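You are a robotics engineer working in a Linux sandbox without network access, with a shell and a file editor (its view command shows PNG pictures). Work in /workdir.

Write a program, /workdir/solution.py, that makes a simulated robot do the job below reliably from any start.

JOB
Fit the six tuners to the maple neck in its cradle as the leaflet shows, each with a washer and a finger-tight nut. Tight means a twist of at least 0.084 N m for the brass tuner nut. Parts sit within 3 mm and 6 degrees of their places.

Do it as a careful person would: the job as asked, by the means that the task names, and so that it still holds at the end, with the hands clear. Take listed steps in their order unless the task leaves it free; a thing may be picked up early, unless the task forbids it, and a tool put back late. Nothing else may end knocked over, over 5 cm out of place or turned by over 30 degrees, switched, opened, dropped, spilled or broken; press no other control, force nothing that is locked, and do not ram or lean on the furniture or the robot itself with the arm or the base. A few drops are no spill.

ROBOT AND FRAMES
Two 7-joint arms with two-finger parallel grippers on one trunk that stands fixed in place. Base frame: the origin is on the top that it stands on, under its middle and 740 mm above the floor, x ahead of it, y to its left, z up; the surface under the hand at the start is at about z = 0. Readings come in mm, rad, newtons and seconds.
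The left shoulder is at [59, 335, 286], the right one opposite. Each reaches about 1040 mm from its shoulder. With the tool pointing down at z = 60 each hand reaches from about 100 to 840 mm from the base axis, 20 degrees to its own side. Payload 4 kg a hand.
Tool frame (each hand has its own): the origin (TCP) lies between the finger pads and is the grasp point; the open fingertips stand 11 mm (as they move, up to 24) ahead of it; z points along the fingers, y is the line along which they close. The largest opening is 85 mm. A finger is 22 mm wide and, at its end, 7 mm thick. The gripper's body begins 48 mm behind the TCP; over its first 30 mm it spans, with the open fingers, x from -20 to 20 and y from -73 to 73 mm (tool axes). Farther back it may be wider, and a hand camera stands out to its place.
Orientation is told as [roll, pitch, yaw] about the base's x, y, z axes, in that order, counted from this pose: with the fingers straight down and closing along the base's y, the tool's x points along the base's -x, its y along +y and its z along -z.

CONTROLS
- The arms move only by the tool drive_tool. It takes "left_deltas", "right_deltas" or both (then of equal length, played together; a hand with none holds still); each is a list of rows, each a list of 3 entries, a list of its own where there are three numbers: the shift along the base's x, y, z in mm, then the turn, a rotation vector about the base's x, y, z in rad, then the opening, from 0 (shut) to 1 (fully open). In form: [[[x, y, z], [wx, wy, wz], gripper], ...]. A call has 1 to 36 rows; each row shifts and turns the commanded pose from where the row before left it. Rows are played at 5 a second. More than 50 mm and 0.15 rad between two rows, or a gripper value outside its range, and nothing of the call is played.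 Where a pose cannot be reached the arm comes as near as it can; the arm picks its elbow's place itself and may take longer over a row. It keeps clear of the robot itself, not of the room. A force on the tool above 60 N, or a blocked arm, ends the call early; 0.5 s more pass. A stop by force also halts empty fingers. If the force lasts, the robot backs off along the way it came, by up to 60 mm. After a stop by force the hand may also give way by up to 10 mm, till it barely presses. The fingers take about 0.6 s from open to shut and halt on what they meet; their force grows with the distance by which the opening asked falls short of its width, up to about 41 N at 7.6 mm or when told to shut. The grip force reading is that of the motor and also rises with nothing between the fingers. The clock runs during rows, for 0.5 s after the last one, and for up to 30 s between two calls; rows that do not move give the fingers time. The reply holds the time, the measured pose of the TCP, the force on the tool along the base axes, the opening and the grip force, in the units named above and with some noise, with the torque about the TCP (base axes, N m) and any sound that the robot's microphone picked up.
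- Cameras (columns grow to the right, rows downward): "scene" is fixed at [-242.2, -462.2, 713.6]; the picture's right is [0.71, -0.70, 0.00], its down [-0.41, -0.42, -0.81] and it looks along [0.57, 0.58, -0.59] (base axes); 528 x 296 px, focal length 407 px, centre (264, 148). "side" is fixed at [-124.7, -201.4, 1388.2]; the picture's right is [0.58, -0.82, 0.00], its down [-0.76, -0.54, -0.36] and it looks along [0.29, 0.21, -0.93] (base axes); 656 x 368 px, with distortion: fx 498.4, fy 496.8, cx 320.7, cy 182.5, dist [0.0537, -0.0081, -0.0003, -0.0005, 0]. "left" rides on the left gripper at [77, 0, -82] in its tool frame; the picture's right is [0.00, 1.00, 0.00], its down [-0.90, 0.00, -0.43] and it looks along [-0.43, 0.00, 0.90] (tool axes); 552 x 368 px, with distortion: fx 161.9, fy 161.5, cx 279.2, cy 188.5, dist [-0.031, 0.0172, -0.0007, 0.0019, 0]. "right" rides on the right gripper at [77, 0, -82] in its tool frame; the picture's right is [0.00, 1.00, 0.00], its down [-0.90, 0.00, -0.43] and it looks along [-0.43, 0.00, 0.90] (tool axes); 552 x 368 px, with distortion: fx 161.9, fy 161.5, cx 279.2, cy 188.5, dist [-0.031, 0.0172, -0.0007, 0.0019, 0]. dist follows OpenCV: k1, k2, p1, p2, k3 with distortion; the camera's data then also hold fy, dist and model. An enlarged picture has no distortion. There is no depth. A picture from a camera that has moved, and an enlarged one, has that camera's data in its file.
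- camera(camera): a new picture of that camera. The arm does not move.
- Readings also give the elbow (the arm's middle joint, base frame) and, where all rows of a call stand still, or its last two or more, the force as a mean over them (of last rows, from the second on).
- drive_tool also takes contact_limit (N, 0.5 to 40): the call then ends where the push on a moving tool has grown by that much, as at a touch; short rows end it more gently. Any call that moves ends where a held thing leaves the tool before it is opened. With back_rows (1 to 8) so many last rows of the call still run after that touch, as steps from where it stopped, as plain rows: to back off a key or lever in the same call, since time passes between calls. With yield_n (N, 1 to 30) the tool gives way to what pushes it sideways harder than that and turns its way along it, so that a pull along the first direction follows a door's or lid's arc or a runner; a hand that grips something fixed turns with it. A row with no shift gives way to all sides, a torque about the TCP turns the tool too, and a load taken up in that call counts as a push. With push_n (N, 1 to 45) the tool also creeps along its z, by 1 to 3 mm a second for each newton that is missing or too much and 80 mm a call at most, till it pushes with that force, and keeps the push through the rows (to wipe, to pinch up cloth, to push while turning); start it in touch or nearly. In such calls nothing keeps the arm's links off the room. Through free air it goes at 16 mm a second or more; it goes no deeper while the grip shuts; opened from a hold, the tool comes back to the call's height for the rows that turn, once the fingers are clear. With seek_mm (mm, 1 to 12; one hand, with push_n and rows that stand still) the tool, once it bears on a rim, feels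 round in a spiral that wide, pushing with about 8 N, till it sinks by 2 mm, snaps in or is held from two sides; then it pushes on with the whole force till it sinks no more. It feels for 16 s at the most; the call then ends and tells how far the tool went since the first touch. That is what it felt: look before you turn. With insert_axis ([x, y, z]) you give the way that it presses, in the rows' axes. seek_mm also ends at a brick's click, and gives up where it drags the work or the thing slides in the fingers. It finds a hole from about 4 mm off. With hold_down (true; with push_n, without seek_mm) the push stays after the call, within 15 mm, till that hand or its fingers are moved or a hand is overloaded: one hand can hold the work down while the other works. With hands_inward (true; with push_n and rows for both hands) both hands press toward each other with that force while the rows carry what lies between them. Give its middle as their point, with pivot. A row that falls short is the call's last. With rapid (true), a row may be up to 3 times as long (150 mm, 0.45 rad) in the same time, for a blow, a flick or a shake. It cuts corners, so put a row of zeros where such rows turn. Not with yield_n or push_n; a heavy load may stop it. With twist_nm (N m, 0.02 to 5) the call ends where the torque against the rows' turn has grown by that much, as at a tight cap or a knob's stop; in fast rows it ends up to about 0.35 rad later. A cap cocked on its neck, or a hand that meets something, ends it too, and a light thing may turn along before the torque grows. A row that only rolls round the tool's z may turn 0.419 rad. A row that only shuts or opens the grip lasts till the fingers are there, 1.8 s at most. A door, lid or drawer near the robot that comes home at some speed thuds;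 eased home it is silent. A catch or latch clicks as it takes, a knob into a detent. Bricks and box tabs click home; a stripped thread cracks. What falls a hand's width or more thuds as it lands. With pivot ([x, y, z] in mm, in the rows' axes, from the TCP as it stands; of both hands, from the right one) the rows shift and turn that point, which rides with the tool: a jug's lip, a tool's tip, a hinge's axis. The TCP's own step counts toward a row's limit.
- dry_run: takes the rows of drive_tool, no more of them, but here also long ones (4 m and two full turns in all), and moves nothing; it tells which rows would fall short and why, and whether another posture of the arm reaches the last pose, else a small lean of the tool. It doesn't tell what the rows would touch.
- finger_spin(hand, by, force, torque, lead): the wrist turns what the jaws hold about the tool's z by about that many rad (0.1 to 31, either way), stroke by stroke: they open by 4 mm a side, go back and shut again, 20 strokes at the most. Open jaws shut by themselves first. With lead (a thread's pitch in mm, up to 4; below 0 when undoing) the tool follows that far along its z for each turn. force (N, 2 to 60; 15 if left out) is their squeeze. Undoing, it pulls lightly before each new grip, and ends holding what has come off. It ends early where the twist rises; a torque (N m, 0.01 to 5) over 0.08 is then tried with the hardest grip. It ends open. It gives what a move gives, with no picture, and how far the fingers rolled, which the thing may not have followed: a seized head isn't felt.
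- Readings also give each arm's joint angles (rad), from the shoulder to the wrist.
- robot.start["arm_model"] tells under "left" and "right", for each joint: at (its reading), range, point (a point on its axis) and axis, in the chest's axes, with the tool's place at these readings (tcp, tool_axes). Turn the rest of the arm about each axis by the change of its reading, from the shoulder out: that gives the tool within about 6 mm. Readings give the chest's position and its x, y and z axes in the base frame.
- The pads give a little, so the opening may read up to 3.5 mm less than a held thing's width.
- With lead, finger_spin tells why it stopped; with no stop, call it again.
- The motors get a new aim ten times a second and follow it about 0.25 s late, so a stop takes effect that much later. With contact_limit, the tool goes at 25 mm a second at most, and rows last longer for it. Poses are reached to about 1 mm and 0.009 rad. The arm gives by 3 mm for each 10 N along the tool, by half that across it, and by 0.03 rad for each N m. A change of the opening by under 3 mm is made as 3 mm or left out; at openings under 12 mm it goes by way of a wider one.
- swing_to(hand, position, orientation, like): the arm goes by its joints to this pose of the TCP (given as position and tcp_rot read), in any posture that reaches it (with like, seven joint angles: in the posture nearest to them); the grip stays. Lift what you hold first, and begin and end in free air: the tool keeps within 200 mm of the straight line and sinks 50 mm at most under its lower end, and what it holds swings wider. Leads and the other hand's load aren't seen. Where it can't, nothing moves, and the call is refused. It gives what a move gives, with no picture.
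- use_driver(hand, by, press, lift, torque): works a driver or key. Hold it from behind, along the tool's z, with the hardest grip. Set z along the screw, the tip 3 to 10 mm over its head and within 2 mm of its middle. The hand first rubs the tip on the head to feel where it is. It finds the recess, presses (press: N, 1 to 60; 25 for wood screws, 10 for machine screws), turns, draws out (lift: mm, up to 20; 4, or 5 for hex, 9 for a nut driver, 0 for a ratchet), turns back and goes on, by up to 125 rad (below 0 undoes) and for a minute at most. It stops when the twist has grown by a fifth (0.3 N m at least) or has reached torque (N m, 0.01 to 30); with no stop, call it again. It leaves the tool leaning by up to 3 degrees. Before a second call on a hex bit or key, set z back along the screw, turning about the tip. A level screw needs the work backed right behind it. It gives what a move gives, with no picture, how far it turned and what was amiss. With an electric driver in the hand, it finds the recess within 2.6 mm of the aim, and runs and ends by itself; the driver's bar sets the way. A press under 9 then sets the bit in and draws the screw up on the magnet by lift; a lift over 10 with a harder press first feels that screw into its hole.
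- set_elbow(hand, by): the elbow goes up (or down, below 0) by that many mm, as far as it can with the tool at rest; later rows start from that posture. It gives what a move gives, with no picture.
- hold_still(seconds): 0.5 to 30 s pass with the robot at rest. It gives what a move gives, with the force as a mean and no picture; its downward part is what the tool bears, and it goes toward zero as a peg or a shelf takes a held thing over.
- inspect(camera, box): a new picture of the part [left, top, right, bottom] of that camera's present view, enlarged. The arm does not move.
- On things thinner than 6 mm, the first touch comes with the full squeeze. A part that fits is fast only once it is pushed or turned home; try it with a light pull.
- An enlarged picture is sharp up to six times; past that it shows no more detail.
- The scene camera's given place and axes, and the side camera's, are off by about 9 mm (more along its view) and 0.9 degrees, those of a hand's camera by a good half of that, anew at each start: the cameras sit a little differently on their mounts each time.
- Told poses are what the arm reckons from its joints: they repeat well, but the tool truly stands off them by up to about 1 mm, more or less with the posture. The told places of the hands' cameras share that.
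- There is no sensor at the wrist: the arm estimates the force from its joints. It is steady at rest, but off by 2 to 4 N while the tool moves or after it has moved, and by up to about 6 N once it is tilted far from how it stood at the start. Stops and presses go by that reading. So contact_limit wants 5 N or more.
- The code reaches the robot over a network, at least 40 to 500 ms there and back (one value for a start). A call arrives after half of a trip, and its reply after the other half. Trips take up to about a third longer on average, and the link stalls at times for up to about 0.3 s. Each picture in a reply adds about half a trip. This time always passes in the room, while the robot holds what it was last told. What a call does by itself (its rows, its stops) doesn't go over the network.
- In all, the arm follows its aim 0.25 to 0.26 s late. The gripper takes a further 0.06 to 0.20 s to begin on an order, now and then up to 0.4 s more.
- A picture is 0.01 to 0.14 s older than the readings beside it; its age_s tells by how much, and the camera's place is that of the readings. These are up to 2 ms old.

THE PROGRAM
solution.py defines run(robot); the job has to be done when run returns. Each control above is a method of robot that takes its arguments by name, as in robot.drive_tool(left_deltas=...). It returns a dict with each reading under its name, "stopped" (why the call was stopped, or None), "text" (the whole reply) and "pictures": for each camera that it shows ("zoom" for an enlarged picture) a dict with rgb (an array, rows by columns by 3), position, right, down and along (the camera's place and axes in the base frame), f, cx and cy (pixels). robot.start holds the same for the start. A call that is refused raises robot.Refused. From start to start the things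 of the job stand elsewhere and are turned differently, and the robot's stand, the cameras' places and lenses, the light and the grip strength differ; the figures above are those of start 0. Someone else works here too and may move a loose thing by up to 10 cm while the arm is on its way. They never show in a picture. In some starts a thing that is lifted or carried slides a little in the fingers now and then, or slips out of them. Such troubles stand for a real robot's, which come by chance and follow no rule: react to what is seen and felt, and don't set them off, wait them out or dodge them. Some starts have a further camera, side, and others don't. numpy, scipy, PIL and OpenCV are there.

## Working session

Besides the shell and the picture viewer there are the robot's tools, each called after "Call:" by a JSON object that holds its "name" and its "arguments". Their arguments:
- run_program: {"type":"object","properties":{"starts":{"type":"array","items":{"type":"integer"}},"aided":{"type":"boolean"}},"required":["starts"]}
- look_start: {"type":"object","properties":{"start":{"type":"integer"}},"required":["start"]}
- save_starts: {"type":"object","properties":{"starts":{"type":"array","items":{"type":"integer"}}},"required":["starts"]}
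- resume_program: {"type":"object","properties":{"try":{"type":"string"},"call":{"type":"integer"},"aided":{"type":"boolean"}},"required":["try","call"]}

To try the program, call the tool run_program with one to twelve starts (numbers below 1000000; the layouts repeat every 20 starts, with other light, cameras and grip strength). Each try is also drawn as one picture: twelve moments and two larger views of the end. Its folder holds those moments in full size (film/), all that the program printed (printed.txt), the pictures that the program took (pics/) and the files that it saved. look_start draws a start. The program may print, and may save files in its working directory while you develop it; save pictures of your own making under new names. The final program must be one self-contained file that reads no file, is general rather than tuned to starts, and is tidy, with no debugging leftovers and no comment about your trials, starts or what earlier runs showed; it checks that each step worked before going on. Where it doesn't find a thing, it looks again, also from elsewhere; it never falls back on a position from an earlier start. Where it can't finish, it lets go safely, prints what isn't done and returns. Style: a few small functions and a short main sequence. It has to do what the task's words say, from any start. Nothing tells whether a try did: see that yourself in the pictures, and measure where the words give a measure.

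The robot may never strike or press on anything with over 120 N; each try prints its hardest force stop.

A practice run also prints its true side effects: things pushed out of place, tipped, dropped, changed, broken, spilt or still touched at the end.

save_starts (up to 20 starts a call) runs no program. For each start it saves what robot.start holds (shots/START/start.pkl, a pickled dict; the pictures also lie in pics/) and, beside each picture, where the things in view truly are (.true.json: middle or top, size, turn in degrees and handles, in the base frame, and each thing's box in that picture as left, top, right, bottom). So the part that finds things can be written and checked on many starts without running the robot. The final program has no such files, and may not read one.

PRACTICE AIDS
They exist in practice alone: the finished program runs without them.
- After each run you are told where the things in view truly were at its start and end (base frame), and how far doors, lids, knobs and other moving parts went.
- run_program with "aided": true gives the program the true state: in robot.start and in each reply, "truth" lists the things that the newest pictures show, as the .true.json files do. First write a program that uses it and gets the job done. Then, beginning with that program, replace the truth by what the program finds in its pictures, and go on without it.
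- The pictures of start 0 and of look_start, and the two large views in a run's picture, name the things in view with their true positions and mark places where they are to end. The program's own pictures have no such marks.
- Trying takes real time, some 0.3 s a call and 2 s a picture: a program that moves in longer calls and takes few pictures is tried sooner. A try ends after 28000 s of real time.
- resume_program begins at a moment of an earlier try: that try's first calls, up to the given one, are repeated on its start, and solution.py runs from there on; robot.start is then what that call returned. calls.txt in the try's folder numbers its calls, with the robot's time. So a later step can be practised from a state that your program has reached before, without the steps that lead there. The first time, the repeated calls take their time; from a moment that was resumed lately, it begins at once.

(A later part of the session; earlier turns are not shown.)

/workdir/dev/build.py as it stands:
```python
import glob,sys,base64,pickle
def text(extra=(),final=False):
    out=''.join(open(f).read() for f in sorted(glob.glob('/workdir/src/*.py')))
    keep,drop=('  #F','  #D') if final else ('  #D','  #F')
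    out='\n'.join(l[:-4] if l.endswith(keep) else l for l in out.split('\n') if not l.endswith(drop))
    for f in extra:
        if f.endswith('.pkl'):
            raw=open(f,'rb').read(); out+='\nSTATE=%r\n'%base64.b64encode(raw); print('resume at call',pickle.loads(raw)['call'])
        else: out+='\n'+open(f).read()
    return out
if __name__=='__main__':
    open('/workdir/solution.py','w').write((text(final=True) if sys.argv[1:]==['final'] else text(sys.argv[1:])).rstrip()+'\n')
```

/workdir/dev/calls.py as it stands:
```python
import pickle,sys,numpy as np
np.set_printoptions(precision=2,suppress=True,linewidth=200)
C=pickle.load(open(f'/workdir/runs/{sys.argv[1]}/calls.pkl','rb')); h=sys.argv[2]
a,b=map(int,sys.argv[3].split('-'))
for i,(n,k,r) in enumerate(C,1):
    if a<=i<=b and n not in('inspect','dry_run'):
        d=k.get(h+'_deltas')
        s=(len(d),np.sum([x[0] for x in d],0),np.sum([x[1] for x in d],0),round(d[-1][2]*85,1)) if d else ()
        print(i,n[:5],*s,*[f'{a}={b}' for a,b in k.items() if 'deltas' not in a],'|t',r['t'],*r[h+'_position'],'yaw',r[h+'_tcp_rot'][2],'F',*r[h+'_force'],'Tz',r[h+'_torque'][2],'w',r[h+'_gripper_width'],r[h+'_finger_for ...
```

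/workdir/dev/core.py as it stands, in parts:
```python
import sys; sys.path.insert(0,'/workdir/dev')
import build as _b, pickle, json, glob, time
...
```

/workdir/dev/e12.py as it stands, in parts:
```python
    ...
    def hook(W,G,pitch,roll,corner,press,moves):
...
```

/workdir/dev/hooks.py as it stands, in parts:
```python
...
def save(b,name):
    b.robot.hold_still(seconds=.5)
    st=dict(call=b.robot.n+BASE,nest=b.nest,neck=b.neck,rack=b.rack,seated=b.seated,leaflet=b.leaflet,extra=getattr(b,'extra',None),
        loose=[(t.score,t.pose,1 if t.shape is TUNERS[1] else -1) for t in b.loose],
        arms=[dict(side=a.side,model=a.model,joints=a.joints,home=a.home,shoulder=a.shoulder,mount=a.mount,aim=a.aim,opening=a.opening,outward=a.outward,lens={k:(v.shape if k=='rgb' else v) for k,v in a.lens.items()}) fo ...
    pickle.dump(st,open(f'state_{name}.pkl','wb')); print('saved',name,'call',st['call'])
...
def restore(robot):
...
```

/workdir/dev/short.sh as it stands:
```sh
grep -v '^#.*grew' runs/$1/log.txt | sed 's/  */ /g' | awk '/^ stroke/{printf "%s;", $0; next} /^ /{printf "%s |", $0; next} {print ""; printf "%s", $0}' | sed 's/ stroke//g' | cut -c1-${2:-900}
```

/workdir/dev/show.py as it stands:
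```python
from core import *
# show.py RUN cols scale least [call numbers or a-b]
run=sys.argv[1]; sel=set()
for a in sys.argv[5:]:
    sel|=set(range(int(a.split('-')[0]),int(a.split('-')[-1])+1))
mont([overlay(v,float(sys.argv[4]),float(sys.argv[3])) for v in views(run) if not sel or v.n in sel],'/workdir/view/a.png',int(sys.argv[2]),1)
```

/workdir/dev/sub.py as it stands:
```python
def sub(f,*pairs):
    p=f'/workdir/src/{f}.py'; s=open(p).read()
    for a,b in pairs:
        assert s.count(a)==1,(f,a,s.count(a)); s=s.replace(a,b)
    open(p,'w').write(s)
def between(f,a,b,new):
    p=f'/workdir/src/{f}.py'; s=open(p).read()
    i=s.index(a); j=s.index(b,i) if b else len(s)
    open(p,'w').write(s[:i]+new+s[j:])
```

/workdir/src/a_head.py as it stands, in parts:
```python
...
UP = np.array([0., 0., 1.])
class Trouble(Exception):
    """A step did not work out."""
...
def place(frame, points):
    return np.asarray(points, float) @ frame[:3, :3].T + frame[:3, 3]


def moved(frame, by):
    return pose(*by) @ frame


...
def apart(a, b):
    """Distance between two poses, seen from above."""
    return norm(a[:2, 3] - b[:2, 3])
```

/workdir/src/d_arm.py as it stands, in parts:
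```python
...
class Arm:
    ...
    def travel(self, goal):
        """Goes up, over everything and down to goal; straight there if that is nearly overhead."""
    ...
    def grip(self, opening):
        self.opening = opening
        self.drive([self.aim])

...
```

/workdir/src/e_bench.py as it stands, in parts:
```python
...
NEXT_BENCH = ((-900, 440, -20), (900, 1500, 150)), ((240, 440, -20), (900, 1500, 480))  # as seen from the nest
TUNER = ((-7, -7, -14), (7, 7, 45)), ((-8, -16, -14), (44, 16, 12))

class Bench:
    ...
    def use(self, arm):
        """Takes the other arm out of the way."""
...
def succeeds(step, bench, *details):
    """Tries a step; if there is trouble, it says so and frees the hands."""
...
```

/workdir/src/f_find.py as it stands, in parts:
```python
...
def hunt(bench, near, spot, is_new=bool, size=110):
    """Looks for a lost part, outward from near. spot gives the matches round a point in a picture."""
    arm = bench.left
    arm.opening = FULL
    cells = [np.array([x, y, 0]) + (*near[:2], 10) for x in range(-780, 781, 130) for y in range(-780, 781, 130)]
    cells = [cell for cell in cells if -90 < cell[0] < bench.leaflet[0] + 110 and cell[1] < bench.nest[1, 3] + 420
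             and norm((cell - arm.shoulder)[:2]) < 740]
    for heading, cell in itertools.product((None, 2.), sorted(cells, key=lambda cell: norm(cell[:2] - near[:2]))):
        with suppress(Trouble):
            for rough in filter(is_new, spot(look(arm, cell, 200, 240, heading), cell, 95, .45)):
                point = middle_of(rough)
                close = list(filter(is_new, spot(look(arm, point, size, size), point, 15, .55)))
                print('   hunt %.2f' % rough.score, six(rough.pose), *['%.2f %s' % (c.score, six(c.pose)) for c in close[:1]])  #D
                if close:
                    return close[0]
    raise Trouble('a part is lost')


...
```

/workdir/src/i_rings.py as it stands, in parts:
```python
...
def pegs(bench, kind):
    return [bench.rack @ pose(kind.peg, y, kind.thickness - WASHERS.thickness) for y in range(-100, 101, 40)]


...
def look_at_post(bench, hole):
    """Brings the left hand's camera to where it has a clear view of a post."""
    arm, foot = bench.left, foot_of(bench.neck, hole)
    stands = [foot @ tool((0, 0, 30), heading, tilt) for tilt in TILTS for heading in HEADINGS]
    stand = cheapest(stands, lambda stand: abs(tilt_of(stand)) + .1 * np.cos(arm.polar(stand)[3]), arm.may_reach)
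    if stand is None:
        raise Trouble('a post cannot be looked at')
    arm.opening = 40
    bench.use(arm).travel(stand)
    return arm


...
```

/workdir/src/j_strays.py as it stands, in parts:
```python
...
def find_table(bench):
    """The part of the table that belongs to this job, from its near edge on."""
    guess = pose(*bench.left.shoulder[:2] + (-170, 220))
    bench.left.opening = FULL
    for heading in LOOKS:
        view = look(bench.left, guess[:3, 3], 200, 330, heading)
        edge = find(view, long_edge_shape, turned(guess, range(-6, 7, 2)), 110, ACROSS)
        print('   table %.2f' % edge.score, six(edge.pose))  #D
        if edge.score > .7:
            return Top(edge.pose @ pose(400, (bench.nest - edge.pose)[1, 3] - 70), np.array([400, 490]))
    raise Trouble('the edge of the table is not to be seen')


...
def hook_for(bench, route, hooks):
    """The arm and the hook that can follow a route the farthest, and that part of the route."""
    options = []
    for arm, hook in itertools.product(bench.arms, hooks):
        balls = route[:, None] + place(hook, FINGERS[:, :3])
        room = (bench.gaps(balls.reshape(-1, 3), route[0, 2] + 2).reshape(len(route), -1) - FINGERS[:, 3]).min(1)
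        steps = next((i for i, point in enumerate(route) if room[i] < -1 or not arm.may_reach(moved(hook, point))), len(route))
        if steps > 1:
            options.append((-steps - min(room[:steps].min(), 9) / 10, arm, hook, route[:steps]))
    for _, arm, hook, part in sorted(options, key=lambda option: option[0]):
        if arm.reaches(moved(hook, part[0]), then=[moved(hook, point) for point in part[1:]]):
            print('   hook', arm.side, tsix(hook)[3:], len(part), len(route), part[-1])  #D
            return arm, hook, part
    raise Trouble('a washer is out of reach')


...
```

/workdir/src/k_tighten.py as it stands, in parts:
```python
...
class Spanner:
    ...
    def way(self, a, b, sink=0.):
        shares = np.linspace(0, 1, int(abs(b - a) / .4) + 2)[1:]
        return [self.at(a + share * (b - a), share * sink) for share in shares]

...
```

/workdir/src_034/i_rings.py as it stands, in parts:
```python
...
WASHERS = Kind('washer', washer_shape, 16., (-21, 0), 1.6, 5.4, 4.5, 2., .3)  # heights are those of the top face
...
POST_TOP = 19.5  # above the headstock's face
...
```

View /workdir/view/a.png

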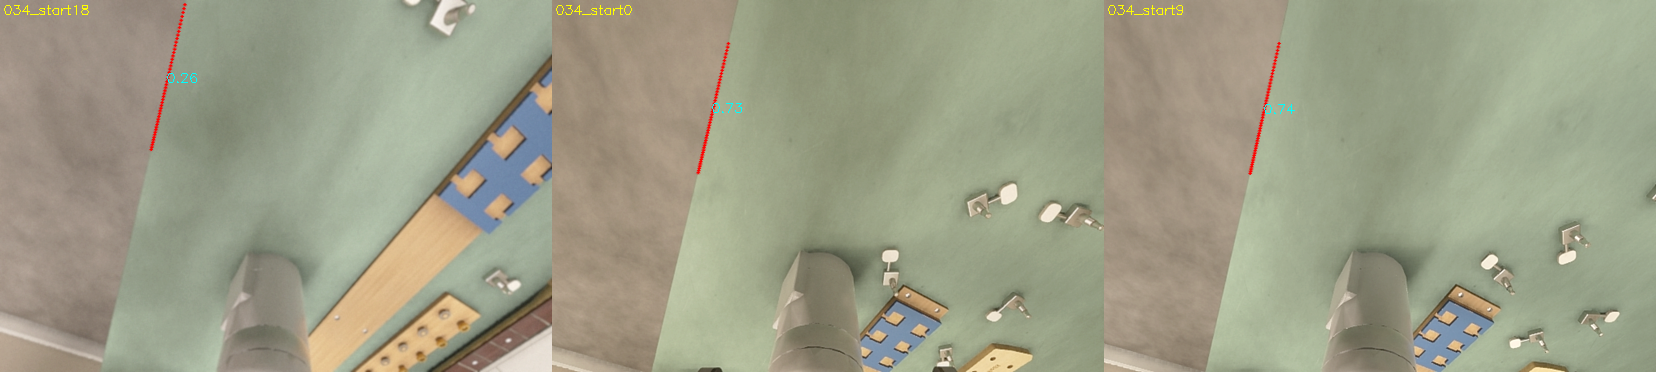

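```bash
cd /workdir; cat > /tmp/p6.py <<'EOF'
import sys,os; sys.path.insert(0,'/workdir/dev')
from sub import *
sub('e_bench',("TUNER = ((-7, -7, -14), (7, 7, 45))","TUNER = ((-4.5, -4.5, -14), (4.5, 4.5, 45))"))
sub('j_strays',("edge.score > .7","edge.score > .15"),("room[i] < -1 ","room[i] < -2 "))
EOF
python3 /tmp/p6.py; cat > dev/drop.py <<'EOF'
# lets some rings fall on purpose on their way to the post
DROPS={'washer':[1,1,1,1,1,1],'nut':[0]*6}; _put=put_ring; FRESH=[True]
_ready=make_ready
def make_ready(bench,kind,ring):
    FRESH[0]=any(apart(ring,p)<.01 for p in pegs(bench,kind)); return _ready(bench,kind,ring)
def truth(b,name): 
    return [(d['centre'],d['tilt']) for d in b.readings.get('truth',[]) if name in d['name'] and 'tuner' in d['name']]
def put_ring(arm,kind,held,goal):
    b=arm.bench
    if FRESH[0] and DROPS[kind.name] and DROPS[kind.name].pop(0):
        rng=np.random.default_rng(int(b.nest[0,3]*1000)+b.robot.n)
        path=arm.way(arm.aim,moved(goal@inv(held),UP*(POST_TOP+13+kind.seat-kind.release)))[:36]
        rows=arm.rows(path); k=rng.integers(1,len(rows)); rows=rows[:k+3]
        for r in rows[k:]: r[2]=40/85
        b.readings=b.robot.drive_tool(**{arm.side+'_deltas':rows}); arm.opening=40; arm.aim=arm.pose
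        raise Trouble('dropped on purpose at %s'%place(inv(b.nest),path[k][:3,3]).round())
    _put(arm,kind,held,goal)
_stray=find_stray
def find_stray(b,kind,near,spares):
    save(b,'lost%d'%b.robot.n); r=_stray(b,kind,near,spares); print('stray',place(inv(b.nest),r[:3,3])[:2].round(),r[:3,3],[t for t in truth(b,kind.name) if norm(np.subtract(t[0],r[:3,3])[:2])<15]); return r
EOF
cat > dev/e13.py <<'EOF'
def main(robot):
    b=restore(robot)
    for x in b.arms: x.aim=x.pose
    succeeds(fit_rings,b,WASHERS)
EOF
python3 dev/build.py dev/hooks.py dev/drop.py runs/034_start8/state_rack.pkl dev/e13.py
```

```text
resume at call 261
```

Call:
{"name": "resume_program", "arguments": {"try": "034_start8", "call": 261, "aided": true}}

```text
start 8: the program ran to its end; ended at 1459 s after 314 calls; force stops 0; side effects: none; picture: runs/036_start8/film.png
truly, at the start (base frame, mm): fretted maple neck middle [424.0, 68.0, 15.0], turned -90.0 degrees; bass side tuner middle [460.0, 490.0, 22.0], turned 12.0 degrees; tuner washer middle [305.0, 126.0, 21.0], turned -92.0 degrees; bass side tuner middle [188.0, 550.0, 22.0], turned 75.0 degrees; tuner washer middle [304.0, 86.0, 21.0], turned -92.0 degrees; bass side tuner middle [273.0, 521.0, 22.0], turned 19.0 degrees; tuner washer middle [303.0, 46.0, 21.0], turned -92.0 degrees; treble side tuner middle [326.0, 271.0, 22.0], turned -42.0 degrees; tuner washer middle [301.0, 6.0, 21.0], turned -92.0 degrees; treble side tuner middle [104.0, 197.0, 22.0], turned -146.0 degrees; tuner washer middle [300.0, -34.0, 21.0], turned -92.0 degrees; treble side tuner middle [229.0, 439.0, 22.0], turned -47.0 degrees; tuner washer middle [299.0, -74.0, 21.0], turned -92.0 degrees; brass tuner nut middle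 [347.0, 125.0, 23.0], turned -92.0 degrees; brass tuner nut middle [346.0, 85.0, 23.0], turned -92.0 degrees; brass tuner nut middle [345.0, 45.0, 23.0], turned -92.0 degrees
truly, at the end (base frame, mm): 
Setback: dropped on purpose at [  61. -204.   92.].
Setback: a washer is not where it was.
Setback: a part is lost.
real 306 calls 314
```

```bash
cd /workdir; sh dev/short.sh 036_start8 1500 | head -40
```

```text
washer (-22, -42) right [180. -0.] [184.62 256.02 44.97 0. ] 5 617.7 pick 0.75 [-0.03 -2.08 0. 0.03] | width 16.0 [ 0.33 -0.22 -0.96] |
Setback: dropped on purpose at [ 61. -204. 92.].
# 12 634.8
UNWIND [2.674, -0.552, 1.866, 2.48, 0.592, 0.88, -0.785] [0.546, -0.501, 1.471, 1.414, 0.557, 1.48, -0.443] 0.37225684957532645 | [0.033, -0.265, 1.093, 1.412, 0.403, 1.443, -0.319] 0.4112722579237029 | [-0.449, -0.051, 0.709, 1.405, 0.281, 1.419, -0.223] 0.39084254977436145 | [-0.908, 0.178, 0.372, 1.398, 0.136, 1.389, -0.108] 0.6896425219803849 | [-1.381, 0.4, 0.026, 1.401, -0.012, 1.347, 0.012] 0.8146922050943541 | neck 0.65 [-0.14 -0.86 -0.19] | washer on post 0.17 [-0.02 0.1 4.21 0.73] | neck 0.57 [ 0.49 -1.51 -0.57] | washer on post 0.22 [ 0.4 0.05 -1.03 -0.18] | neck 0.67 [ 0.39 -1.5 -0.89] | washer on post 0.15 [-0.18 -0.1 4.5 -0.76] | neck 0.66 [ 0.09 -1.21 -0.41] | washer on post 0.21 [ 0.37 -0.05 -1.07 0.16] | neck 0.72 [ 0.13 -1.65 -1.08] | washer on post 0.21 [ 0.31 0.2 -1.43 0.78] | neck 0.65 [ 0.02 -1.29 -0.06] | washer on post 0.21 [ 0.33 0.02 -1.14 -0.11] |
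saved lost46 call 308 hunt 0.92 [267.14 103.8 3.55 29.9 0. 0. ] 0.87 [266.27 104.32 3.17 -0.02 0. 0. ] |
stray [ 61. -190.] [266.27 104.32 3.17] [([266.0, 105.0, 1.0], 180)] table 0.98 [-124.4 442.1 0. -0.22 0. 0. ] | hook left [120. 17. 17.] 115 130 [-56.2 508.24 0. ] | flat 0.86 [0.08 0.51 1.6 ] | dragged -1.3785657167286907 [-0.48 -1.17 0. ] [4.1, 0.4, 4.7] | flat 0.84 [-0.19 -1.16 1.6 ] | hook left [ 0. 17. -17.] 15 15 [-115.15 508.46 0. ] | flat 0.83 [-1.11 -0.03 1.6 ] | dragged -0.6785657167286878 [ 8.17 -0.02 0. ] [0.2, -0.7, 3.6] | flat 0.09 [-9.44 -0.49 1.6 ] |
Setback: a washer is not where it was.
# 81 808.9 neck 0.63 [ 0.47 -0.99 -0.31] | washer on post 0.18 [-0.01 0.08 4.26 -0.42] | neck 0.55 [ 0.79 -0.93 -0.58] | washer on post 0.20 [ 0.4 -0.02 -1.02 0.01] | neck 0.66 [ 0.53 -1.12 -0.81] | washer on post 0.15 [ 0.07 -0.1 3.71 2.51] | neck 0.66 [ 0.34 -0.66 -0.81] | washer on post 0.22 [ 0.39 0.04 -1.04 0.11] | neck 0.69 [ 0.19 -0.85 -0.73] | washer on post 0.18 [ 0.25 0.03 -1.21 0.43] | neck 0.65 [ 0.38 -0.55 -0.81] | washer on post 0.23 [ 0.37 0.17 -1.17 0.14] |
saved lost103 call 365
UNWIND [2.669, -0.063, 0.005, 2.349, -0.082, 1.107, 2.876] [0.688, -0.438, 1.744, 1.405, 0.429, 1.412, -0.337] 0.7795766190240565 | [0.271, -0.258, 1.412, 1.407, 0.332, 1.393, -0.258] 0.48734798534201723 | [-0.173, -0.094, 1.037, 1.405, 0.239, 1.379, -0.185] 0.4916404848541146 | [-0.564, 0.068, 0.7, 1.405, 0.171, 1.372, -0.136] 0.5048234505043819 | [-0.969, 0.237, 0.368, 1.396, 0.077, 1.367, -0.058] 0.6911385225267549 | [-1.377, 0.403, 0.024, 1.395, -0.005, 1.354, 0.007] 0.7090021827365918 | hunt 0.65 [344.53 -81.59 2.26 49.97 0. 0. ] | hunt 0.63 [338.13 80.65 -0.3 50.12 0. 0. ] |
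UNWIND [-2.67, -0.101, 0.115, 2.382, 0.133, 1.1, -2.796] [-1.56, 0.45, -0.274, 1.382, 0.129, 1.358, -0.115] 0.617134239816018 | [-1.379, 0.4, 0.03, 1.398, -0.016, 1.353, 0.01] 0.7311218883696391 | hunt 0.72 [339.13 81.03 -1.12 19.57 0. 0. ] |
Setback: a part is lost.
# 311 1454.5
```

```bash
cd /workdir; python3 dev/calls.py 036_start8 left 52-80 | cut -c1-190; grep '^#' runs/036_start8/log.txt | cut -c1-260 | head -8; cd dev; python3 show.py 036_start8 3 1 0 47-80
```

```text
52 drive 1 [  0.   0. -22.] [ 0. -0.  0.] 85.0 |t 722.0 213.9 157.5 91.0 yaw 2.358 F 0.2 0.2 0.6 Tz 0.02 w 85.2 0.1 
54 drive 25 [-269.95  340.1   110.  ] [0.   0.   3.14] 85.0 |t 728.6 -56.3 497.2 200.8 yaw -0.78 F 0.3 0.5 -0.5 Tz -0.02 w 85.2 0.0 
57 drive 36 [ 335.48 -293.92  -35.  ] [ 0.02 -0.24 -3.01] 40.0 |t 739.9 278.5 202.5 165.6 yaw 2.526 F 0.9 0.6 -1.4 Tz 0.04 w 40.8 0.2 
58 drive 7 [ -9.96 -99.43 -53.  ] [-0.05  0.   -0.44] 40.0 |t 742.1 269.1 103.2 112.3 yaw 2.098 F 1.7 -0.3 -0.1 Tz 0.04 w 40.8 0.0 
59 drive 2 [  0.     0.   -48.12] [0. 0. 0.] 40.0 |t 743.4 268.7 104.0 64.3 yaw 2.098 F 2.0 1.1 -0.1 Tz -0.06 w 40.8 0.1 
61 drive 1 [0. 0. 0.] [0. 0. 0.] 0.0 |t 745.4 268.7 103.8 64.3 yaw 2.098 F 1.7 0.3 -1.1 Tz -0.06 w 0.0 17.0 
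62 drive 1 [  0.08   0.51 -30.  ] [0. 0. 0.] 0.0 |t 746.5 268.6 104.3 34.0 yaw 2.098 F 1.1 0.3 -0.2 Tz -0.09 w 0.0 16.5 
63 drive 9 [  0.   0. -12.] [0. 0. 0.] 0.0 contact_limit=5 |t 749.3 269.3 104.5 25.5 yaw 2.098 F 1.2 0.3 0.4 Tz -0.05 w 0.0 15.1 stopped in row 9 (left hand): the force on the tool changed 
64 drive 36 [ 77.36 180.77  -1.  ] [-0. -0. -0.] 0.0 contact_limit=15 |t 759.3 346.5 284.7 25.6 yaw 2.093 F 1.7 -1.4 4.5 Tz -0.04 w 0.0 15.1 
65 drive 36 [-101.5  177.8    0. ] [0. 0. 0.] 0.0 contact_limit=15 |t 769.6 245.0 462.0 25.7 yaw 2.092 F 3.6 -1.7 2.7 Tz -0.03 w 0.0 15.3 
66 drive 36 [-270.98   44.39    0.  ] [0. 0. 0.] 0.0 contact_limit=15 |t 781.9 -26.1 506.4 25.7 yaw 2.091 F 2.8 -0.8 3.4 Tz 0.1 w 0.0 15.4 
67 drive 7 [-27.51   0.1    0.  ] [0. 0. 0.] 0.0 contact_limit=15 |t 784.3 -53.8 506.4 25.6 yaw 2.091 F 4.1 0.4 4.7 Tz -0.01 w 0.0 16.8 
68 drive 1 [ 0.  0. 38.] [0. 0. 0.] 0.0 |t 785.3 -53.5 506.0 63.1 yaw 2.091 F 0.4 0.0 -1.8 Tz -0.03 w 0.0 16.7 
69 drive 1 [ 0.18  1.57 -0.6 ] [-0. -0.  0.] 0.0 |t 786.4 -53.7 507.7 62.0 yaw 2.091 F 1.2 -0.8 -0.7 Tz -0.02 w 0.0 16.4 
70 drive 1 [-0.48 -1.17  1.38] [ 0.  0. -0.] 40.0 |t 787.9 -54.3 506.9 63.0 yaw 2.1 F 0.0 -0.1 -0.4 Tz 0.01 w 40.0 0.1 
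73 drive 35 [-5.09  1.67 48.12] [0.12 0.2  4.36] 40.0 |t 797.1 -58.7 508.7 111.6 yaw -0.002 F 1.3 1.0 0.1 Tz 0.04 w 40.0 0.1 
74 drive 2 [  0.     0.   -48.12] [ 0.  0. -0.] 40.0 |t 798.3 -59.6 508.5 63.6 yaw -0.002 F 0.8 0.5 0.1 Tz 0.16 w 40.0 0.0 
76 drive 1 [0. 0. 0.] [0. 0. 0.] 0.0 |t 800.4 -59.6 508.3 63.4 yaw -0.002 F 0.5 0.2 -0.2 Tz 0.16 w 0.0 19.8 
77 drive 1 [ -1.11  -0.03 -30.  ] [0. 0. 0.] 0.0 |t 801.4 -60.5 508.2 33.2 yaw -0.004 F 1.8 0.4 -0.4 Tz 0.11 w 0.0 20.4 
78 drive 9 [  0.   0. -12.] [ 0.  0. -0.] 0.0 contact_limit=5 |t 803.9 -60.2 508.6 26.2 yaw -0.004 F 0.0 -1.2 1.6 Tz 0.13 w 0.0 14.3 stopped in row 8 (left hand): the force on the tool chang
79 drive 15 [-56.97   2.02  -1.  ] [-0.   -0.01  0.  ] 0.0 contact_limit=15 |t 807.8 -109.0 510.6 27.0 yaw 0.005 F 0.2 -0.7 3.6 Tz -0.04 w 0.0 20.1 stopped in row 15 (left hand): the force o
80 drive 1 [ 0.  0. 38.] [0. 0. 0.] 0.0 |t 808.9 -108.7 510.6 63.9 yaw 0.007 F 1.1 -0.5 -1.6 Tz -0.12 w 0.0 20.6 
# 12 634.8
# 81 808.9
# 311 1454.5
```

View /workdir/view/a.png

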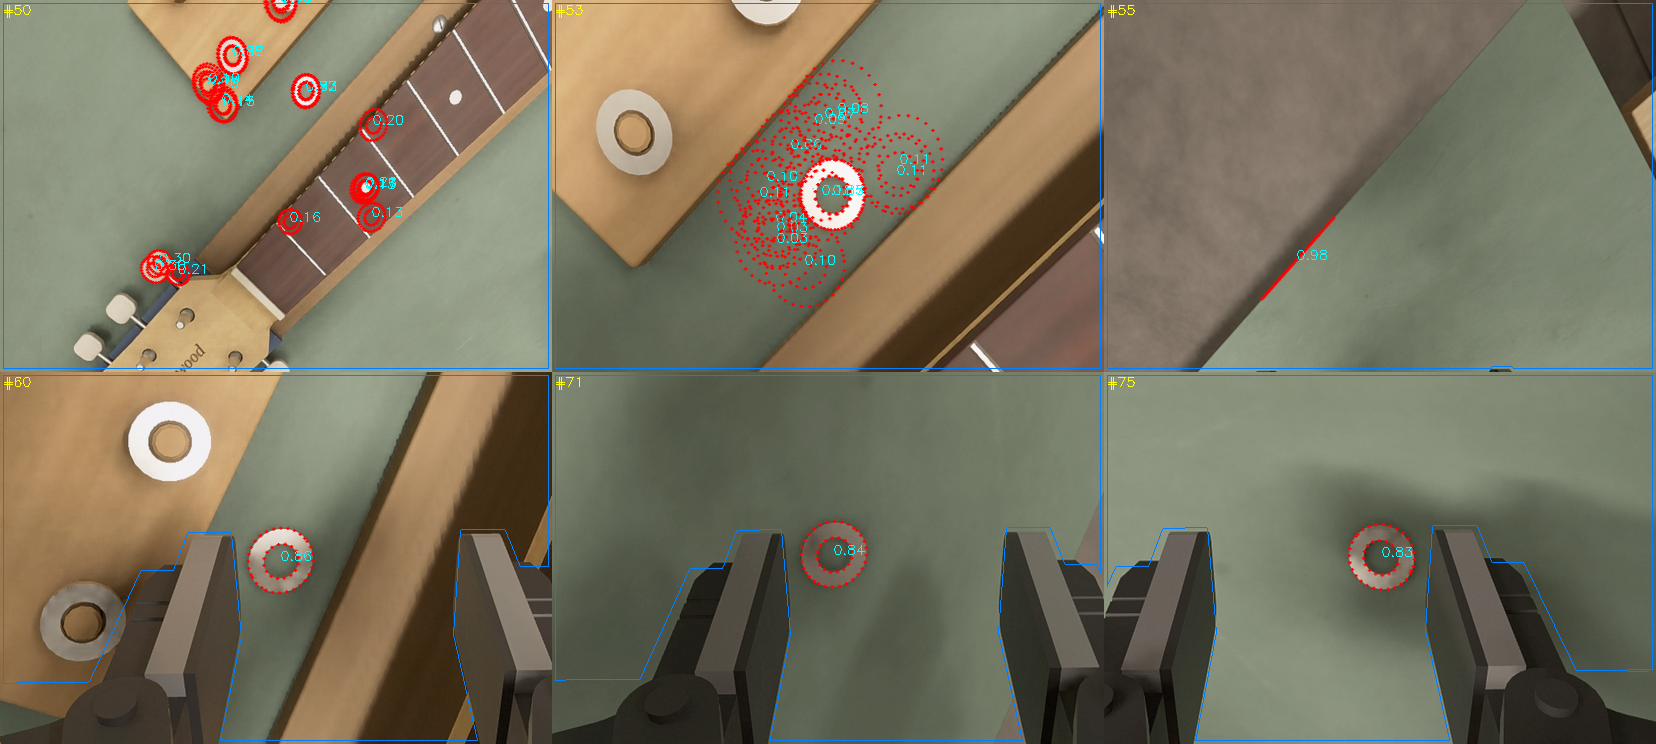

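```bash
cd /workdir; python3 - <<'EOF'
import pickle
c=pickle.load(open('runs/036_start8/calls.pkl','rb'))
for i in (77,78,79,80):
    r=c[i][2]; print(i+1,r['stopped'],[l for l in r['text'].split('\n') if not l.startswith(('left_','right_','chest','t:'))][:3], r.get('left_joint angles'),[(d['name'],d['centre']) for d in r.get('truth',[])][:2])
EOF
cd dev; python3 show.py 036_start8 3 1 0 81 104-125
```

```text
78 stopped in row 8 (left hand): the force on the tool changed by as much as was asked; the commanded pose now lies on the row's line, as far along as the tool got ["left joints allow a turn about the tool's z of: [5.76, -3.142]", "stopped in row 8 (left hand): the force on the tool changed by as much as was asked; the commanded pose now lies on the row's line, as far along as the tool got"] [-0.995, 0.885, 1.021, 2.466, -0.829, 0.485, -0.497] [('fretted maple neck', [206.0, 67.0, 40.0]), ('bass side tuner', [246.0, 335.0, 36.0])]
79 stopped in row 15 (left hand): the force on the tool changed by as much as was asked; the commanded pose now lies on the row's line, as far along as the tool got ["left joints allow a turn about the tool's z of: [5.585, -3.316]", "stopped in row 15 (left hand): the force on the tool changed by as much as was asked; the commanded pose now lies on the row's line, as far along as the tool got"] [-1.182, 0.881, 1.009, 2.416, -0.799, 0.457, -0.386] [('fretted maple neck', [206.0, 67.0, 40.0]), ('bass side tuner', [246.0, 335.0, 36.0])]
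80 None ["left joints allow a turn about the tool's z of: [5.76, -3.316]"] [-1.084, 0.81, 1.178, 2.409, -0.661, 0.565, -0.438] []
81 None ['4.28 times; it has an f, cx and cy of its own'] None []
```

View /workdir/view/a.png

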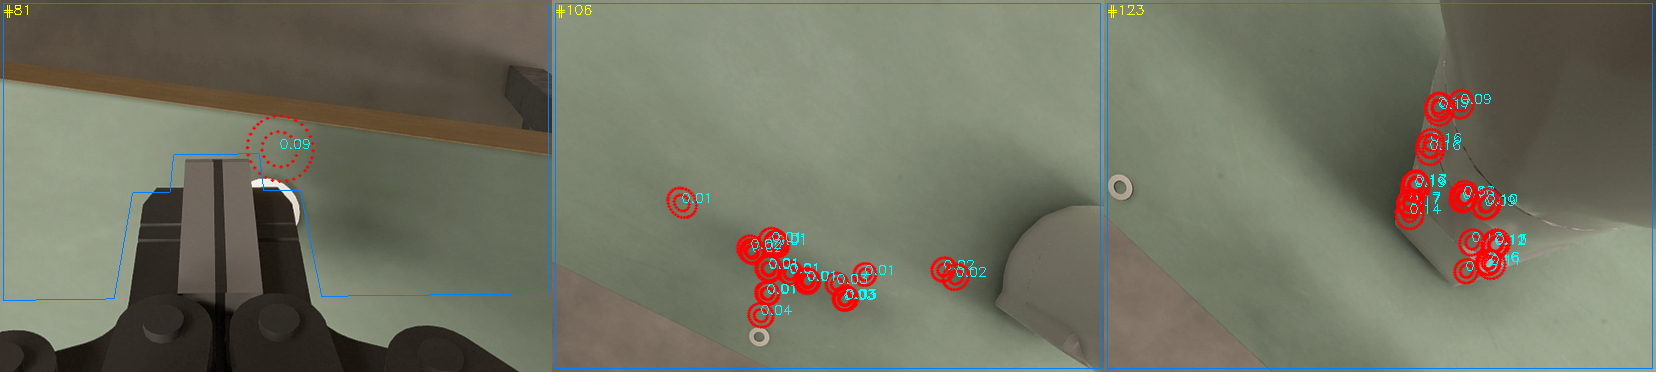

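```bash
cd /workdir; cat > /tmp/p7.py <<'EOF'
import sys,os; sys.path.insert(0,'/workdir/dev')
from sub import *
sub('f_find',("-90 < cell[0]","-200 < cell[0]"))
sub('j_strays',("    arm.opening = 40\n    arm.bench.use(arm).travel(moved(hook, point + UP * 38))\n","    arm.bench.use(arm).grip(40)\n    arm.travel(moved(hook, point + UP * 38))\n"),
("            options.append((-steps - min(room[:steps].min(), 9) / 10, arm, hook, route[:steps]))\n",
"""            drawn = np.diff(route[:steps], axis=0)  # a hook holds best toward where it leans
            worth = norm(drawn, axis=1).sum() - 1.5 * drawn.sum(0) @ hook[:3, 2] + min(room[:steps].min(), 9)
            options.append((worth, arm, hook, route[:steps]))
"""),("key=lambda option: option[0])","key=lambda option: -option[0])"))
EOF
python3 /tmp/p7.py; python3 dev/build.py dev/hooks.py dev/drop.py runs/034_start8/state_rack.pkl dev/e13.py
```

```text
resume at call 261
```

Call:
{"name": "resume_program", "arguments": {"try": "034_start8", "call": 261, "aided": true}}

```text
start 8: the program ran to its end; ended at 2564 s after 851 calls; force stops 0; side effects: none; picture: runs/037_start8/film.png
truly, at the start (base frame, mm): fretted maple neck middle [424.0, 68.0, 15.0], turned -90.0 degrees; bass side tuner middle [460.0, 490.0, 22.0], turned 12.0 degrees; tuner washer middle [305.0, 126.0, 21.0], turned -92.0 degrees; bass side tuner middle [188.0, 550.0, 22.0], turned 75.0 degrees; tuner washer middle [304.0, 86.0, 21.0], turned -92.0 degrees; bass side tuner middle [273.0, 521.0, 22.0], turned 19.0 degrees; tuner washer middle [303.0, 46.0, 21.0], turned -92.0 degrees; treble side tuner middle [326.0, 271.0, 22.0], turned -42.0 degrees; tuner washer middle [301.0, 6.0, 21.0], turned -92.0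 degrees; treble side tuner middle [104.0, 197.0, 22.0], turned -146.0 degrees; tuner washer middle [300.0, -34.0, 21.0], turned -92.0 degrees; treble side tuner middle [229.0, 439.0, 22.0], turned -47.0 degrees; tuner washer middle [299.0, -74.0, 21.0], turned -92.0 degrees; brass tuner nut middle [347.0, 125.0, 23.0], turned -92.0 degrees; brass tuner nut middle [346.0, 85.0, 23.0], turned -92.0 degrees; brass tuner nut middle [345.0, 45.0, 23.0], turned -92.0 degrees
truly, at the end (base frame, mm): fretted maple neck middle [206.0, 67.0, 40.0], turned -90.0 degrees; tuner washer middle [306.0, 126.0, 21.0], turned -92.0 degrees; tuner washer middle [305.0, 86.0, 21.0], turned -92.0 degrees; tuner washer middle [303.0, 46.0, 21.0], turned -92.0 degrees; treble side tuner middle [168.0, 251.0, 36.0], turned -91.0 degrees; tuner washer middle [302.0, 6.0, 21.0], turned -92.0 degrees; treble side tuner middle [168.0, 293.0, 36.0], turned -91.0 degrees; tuner washer middle [300.0, -34.0, 21.0], turned -92.0 degrees; treble side tuner middle [167.0, 335.0, 36.0], turned -90.0 degrees; tuner washer middle [-119.0, 506.0, 1.0], turned -42.0 degrees; brass tuner nut middle [348.0, 125.0, 23.0], turned -92.0 degrees; brass tuner nut middle [347.0, 85.0, 23.0], turned -92.0 degrees; brass tuner nut middle [345.0, 45.0, 23.0], turned -92.0 degrees; brass tuner nut middle [344.0, 5.0, 23.0], turned -92.0 degrees; brass tuner nut middle [342.0, -35.0, 23.0], turned -92.0 degrees; brass tuner nut middle [341.0, -75.0, 23.0], turned -92.0 degrees
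Setback: a washer is out of reach.
Setback: a washer is out of reach.
Setback: a washer is out of reach.
Setback: a washer is out of reach.
Setback: a washer is out of reach.
Setback: a washer cannot be brought onto its post.
real 760 calls 851
```

```bash
cd /workdir; cat > dev/brief.sh <<'EOF'
grep -v '^#.*grew\|^    \[\|   neck 0\|on post 0\.[012]\|^saved\|stroke' runs/$1/log.txt | sed 's/  */ /g; s/\(\.[0-9][0-9]\)[0-9]*/\1/g; s/ 0\. 0\. 0\. \]/]/g; s/^UNWIND.*/ UNW/' | awk '/^ /{printf "%s |", $0; next} {print ""; printf "%s", $0}' | cut -c1-${2:-900}
EOF
sh dev/brief.sh 037_start8 1200 | head -40
```

```text
washer (-22, -42) right [180. -0.] [184.62 256.02 44.97 0. ] 5 617.6 pick 0.72 [ 0.22 -1.95 0. -0.56] | width 16.0 [ 0.59 -0.1 -1.26] |
Setback: dropped on purpose at [ 61. -203. 92.].
# 12 634.8 UNW | hunt 0.91 [273.95 102.84 2.81 39.96 0. 0. ] 0.90 [273.24 103. 3.84 -0.12 0. 0. ] |
stray [ 68. -191.] [273.24 103. 3.84] [([273.0, 104.0, 1.0], 0)] table 0.97 [-124.69 446. 0. -0.41 0. 0. ] | hook left [120. 17. 17.] 114 129 [-56.3 508.01 0. ] | flat 0.85 [0.12 0.83 1.6 ] | dragged 2.12 [-1.08 0.56 0. ] [1.3, -0.2, -0.8] | flat 0.04 [-1.54 8.15 1.6 ] |
Setback: a washer is not where it was.
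# 74 793.7
#113 drive_tool {'left_deltas': 26} t 870.2 ('l', [75.3, 435.4, 200.0], [-0.00, -0.46, -2.70], 'F', [1.5, 0.1, 0.0], 'T', [-0.11, 0.15, -0.04], 'w', 85.2, 0.1) ["left hand out of reach, approached as far as the arm can: row 23 (row 23: the arm would meet the robot's body; short by 12.0 mm and 0.01 rad)"] UNW |
#118 drive_tool {'left_deltas': 16} t 883.5 ('l', [104.8, 396.8, 204.5], [0.0, -0.49, -2.58], 'F', [1.0, 0.4, -0.4], 'T', [-0.03, 0.1, 0.16], 'w', 85.2, 0.1) ["left hand out of reach, approached as far as the arm can: row 15 (row 15: the arm would meet the robot's body; short by 13.0 mm and 0.03 rad)"]
#144 drive_tool {'left_deltas': 10} t 962.1 ('l', [-10.3, 79.0, 200.4], [0.00, 0.00, 0.08], 'F', [1.1, -1.2, 0.9], 'T', [0.3, 0.1, 0.08], 'w', 85.2, 0.0) ["left hand out of reach, approached as far as the arm can: row 4 (row 4: the arm would meet the robot's body; short by 7.0 mm and 0.01 rad)"] UNW |
#152 drive_tool {'left_deltas': 30} t 1016.1 ('l', [-19.8, 82.8, 211.0], [0.00, 0.0, 0.17], 'F', [1.3, 0.0, -0.5], 'T', [0.09, 0.15, -0.03], 'w', 85.2, 0.0) ["left hand out of reach, approached as far as the arm can: row 21 (row 21: the arm would meet the robot's body; short by 7.0 mm and 0.03 rad)"] UNW | hunt 0.94 [272.7 102.32 3.29 20.02 0. 0. ] 0.87 [272.73 103.01 3.2 50.23 0. 0. ] |
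stray [ 68. -191.] [272.73 103.01 3.2 ] [([273.0, 104.0, 1.0], 0)] table 0.97 [-123.6 453.8 0. -0.19 0. 0. ] | hook left [120. 17. 17.] 116 131 [-55.47 508.27 0. ] | flat 0.84 [1.02 0.92 1.6 ] | dragged 1.92 [-0.61 -0.6 0. ] [2.0, -0.5, 0.6] | flat 0.05 [0.24 6.17 1.6 ] |
Setback: a washer is not where it was.
# 194 1158.0
#234 drive_tool {'left_deltas': 23} t 1229.6 ('l', [76.6, 410.0, 199.6], [0.00, -0.51, -1.24], 'F', [0.3, 0.3, 0.2], 'T', [0.05, 0.01, 0.15], 'w', 85.2, 0.1) ["left hand out of reach, approached as far as the arm can: row 22 (row 22: the arm would meet the robot's body; short by 13.0 mm and 0.07 rad)"] UNW |
#237 drive_tool {'left_deltas': 13} t 1237.4 ('l', [71.4, 403.6, 201.2], [-0.00, -0.51, -1.31], 'F', [0.3, 1.2, 0.2], 'T', [-0.15, -0.02, 0.13], 'w', 85.2, 0.1) ["left hand out of reach, approached as far as the arm can: row 12 (row 12: the arm would meet the robot's body; short by 4.0 mm and 0.0 rad)"]
#239 drive_tool {'left_deltas': 1} t 1239.6 ('l', [71.4, 403.6, 201.2], [-0.00, -0.52, -1.31], 'F', [0.5, 0.9, 0.0], 'T', [-0.16, 0.02, 0.13], 'w', 85.2, 0.0) ["left hand out of reach, approached as far as the arm can: row 1 (row 1: the arm would meet the robot's body; short by 5.0 mm and 0.01 rad)"] hunt 0.93 [273.73 103.96 2.04 40.03 0. 0. ] 0.88 [273.9 104.38 3.15 49.54 0. 0. ] |
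stray [ 69. -190.] [273.9 104.38 3.15] [([273.0, 104.0, 1.0], 0)] table 0.98 [-124.36 478.5 0. -0.1 0. 0. ] | hook left [120. 17. 17.] 114 129 [-56.36 508.38 0. ] | flat 0.84 [-0.3 -0.72 1.6 ] | dragged -0.17 [-1.11 -0.61 0. ] [1.9, -1.1, -0.4] | flat 0.05 [1.84 2.89 1.6 ] |
Setback: a washer is not where it was.
# 300 1447.1
#336 drive_tool {'left_deltas': 29} t 1511.1 ('l', [87.2, 425.1, 199.4], [-0.00, -0.48, -1.00], 'F', [0.6, 0.1, -1.1], 'T', [-0.12, 0.02, 0.03], 'w', 84.8, 0.0) ["left hand out of reach, approached as far as the arm can: row 27 (row 27: the arm would meet the robot's body; short by 14.0 mm and 0.14 rad)"] UNW |
#339 drive_tool {'left_deltas': 13} t 1519.4 ('l', [70.2, 403.1, 201.0], [0.00, -0.51, -1.31], 'F', [-0.4, 0.1, -0.5], 'T', [-0.09, -0.05, 0.07], 'w', 84.8, 0.1) ["left hand out of reach, approached as far as the arm can: row 12 (row 12: the arm would meet the robot's body; short by 4.0 mm and 0.0 rad)"]
#341 drive_tool {'left_deltas': 1} t 1521.5 ('l', [70.6, 403.0, 201.0], [0.00, -0.51, -1.31], 'F', [-0.2, 0.5, -0.2], 'T', [-0.13, -0.03, 0.04], 'w', 84.8, 0.0) ["left hand out of reach, approached as far as the arm can: row 1 (row 1: the arm would meet the robot's body; short by 3.0 mm and 0.0 rad)"] hunt 0.92 [269.06 135.08 2.25 -0.17 0. 0. ] 0.88 [269.2 135.15 3.52 -0.25 0. 0. ] |
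stray [ 64. -159.] [269.2 135.15 3.52] [([268.0, 134.0, 1.0], 0)] table 0.97 [-124.54 455.1 0. -0.25 0. 0. ] | hook left [120. 17. 17.] 107 122 [-56.36 508.2 0. ] | flat 0.86 [-0.5 -1.15 1.6 ] | dragged -1.17 [181.58 -1.22 0. ] [-0.1, -0.7, 4.2] | flat 0.88 [ 1.55 -1.69 1.6 ] | hook left [180. 17. 17.] 44 44 [-115.31 508.46 0. ] | flat 0.85 [-0.36 0.47 1.6 ] | dragged -1.17 [-0.52 -0.62 0. ] [1.7, -0.1, 3.4] | flat 0.87 [ 1.05 -1.3 1.6 ] | hook left [-135. 17. 17.] 2 2 [-124.32 506.58 0. ] | UNW | flat 0.87 [-0.01 -0.39 1.6 ] | edge 0.75 inside 7.7 [1.86 4.47 0. 0.18 0. 0. ] | dragged -0.87 [ 0.54 -0.02 0. ] [1.9, -0.8, 4.3] | flat 0.86 [ 0.03 -0.26 1.6 ] | edge 0.61 inside 3.1 [ 1.72 -0.72 0. 0.45 0. 0. ] |
Setback: a washer is out of reach.
# 439 1784.5 hunt 0.92 [-120.8 506.53 2.7 50.02 0. 0. ] 0.88 [-119.6 506.55 3.8 49.14 0. 0. ] |
stray [-327. 210.] [-119.6 506.55 3.8 ] [([-119.0, 506.0, 1.0], 0)] table 0.95 [-123.4 440.8 0. -0.33 0. 0. ] | hook left [-135. 17. 17.] 2 2 [-123.03 506.57 0. ] | flat 0.85 [-0.33 -0.51 1.6 ] | edge 0.65 inside 3.2 [-0.1 0.13 0. 0.23 0. 0. ] |
Setback: a washer is out of reach.
# 475 1846.2 UNW | hunt 0.93 [-120.84 506.45 2.06 -0.29 0. 0. ] 0.90 [-119.42 506.12 3.22 9.27 0. 0. ] |
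stray [-327. 210.] [-119.42 506.12 3.22] [([-119.0, 506.0, 1.0], 0)] table 0.94 [-123.31 440.8 0. -0.4 0. 0. ] | hook left [-135. 17. 17.] 2 2 [-122.85 506.15 0. ] | flat 0.83 [ 0.44 -0.21 1.6 ] | edge 0.53 inside 3.2 [ 0.68 -0.68 0. 0.31 0. 0. ] |
Setback: a washer is out of reach.
# 522 1942.1 hunt 0.93 [-120.81 505.84 2.85 49.95 0. 0. ] 0.88 [-119.37 506.51 3.39 50.04 0. 0. ] |
stray [-327. 210.] [-119.37 506.51 3.39] [([-119.0, 506.0, 1.0], 0)] table 0.95 [-124.18 442.1 0. -0.34 0. 0. ] | hook left [-135. 17. 17.] 2 2 [-123.79 506.54 0. ] | flat 0.85 [-0.17 -0.3 1.6 ] | edge 0.54 inside 3.2 [ 1.04 -0.38 0. 0.29 0. 0. ] |
Setback: a washer is out of reach.
# 559 2004.6 UNW | hunt 0.92 [-121.33 506.54 2.91 49.96 0. 0. ] 0.91 [-119.17 505.92 3.57 50.01 0. 0. ] |
stray [-326. 209.] [-119.17 505.92 3.57] [([-119.0, 506.0, 1.0], 0)] table 0.95 [-123.13 440.8 0. -0.31 0. 0. ] | hook left [-135. 17. 17.] 2 2 [-122.77 505.94 0. ] | flat 0.86 [-0.11 -0.03 1.6 ] | edge 0.68 inside 3.1 [0.36 0.69 0. 0.6 0. 0. ] |
Setback: a washer is out of reach.
# 606 2100.2 hunt 0.93 [-120.63 506.26 2.7 20.04 0. 0. ] 0.87 [-119.15 506.63 4.56 40.27 0. 0. ] |
stray [-326. 210.] [-119.15 506.63 4.56] [([-119.0, 506.0, 1.0], 0)] table 0.96 [-123.79 440.8 0. -0.45 0. 0. ] | hook left [-135. 17. 17.] 2 2 [-123.27 506.67 0. ] | flat 0.86 [-1.06 -0.54 1.6 ] | edge 0.66 inside 3.3 [-0.22 0.2 0. 0.44 0. 0. ] |
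Setback: a washer is out of reach.
```

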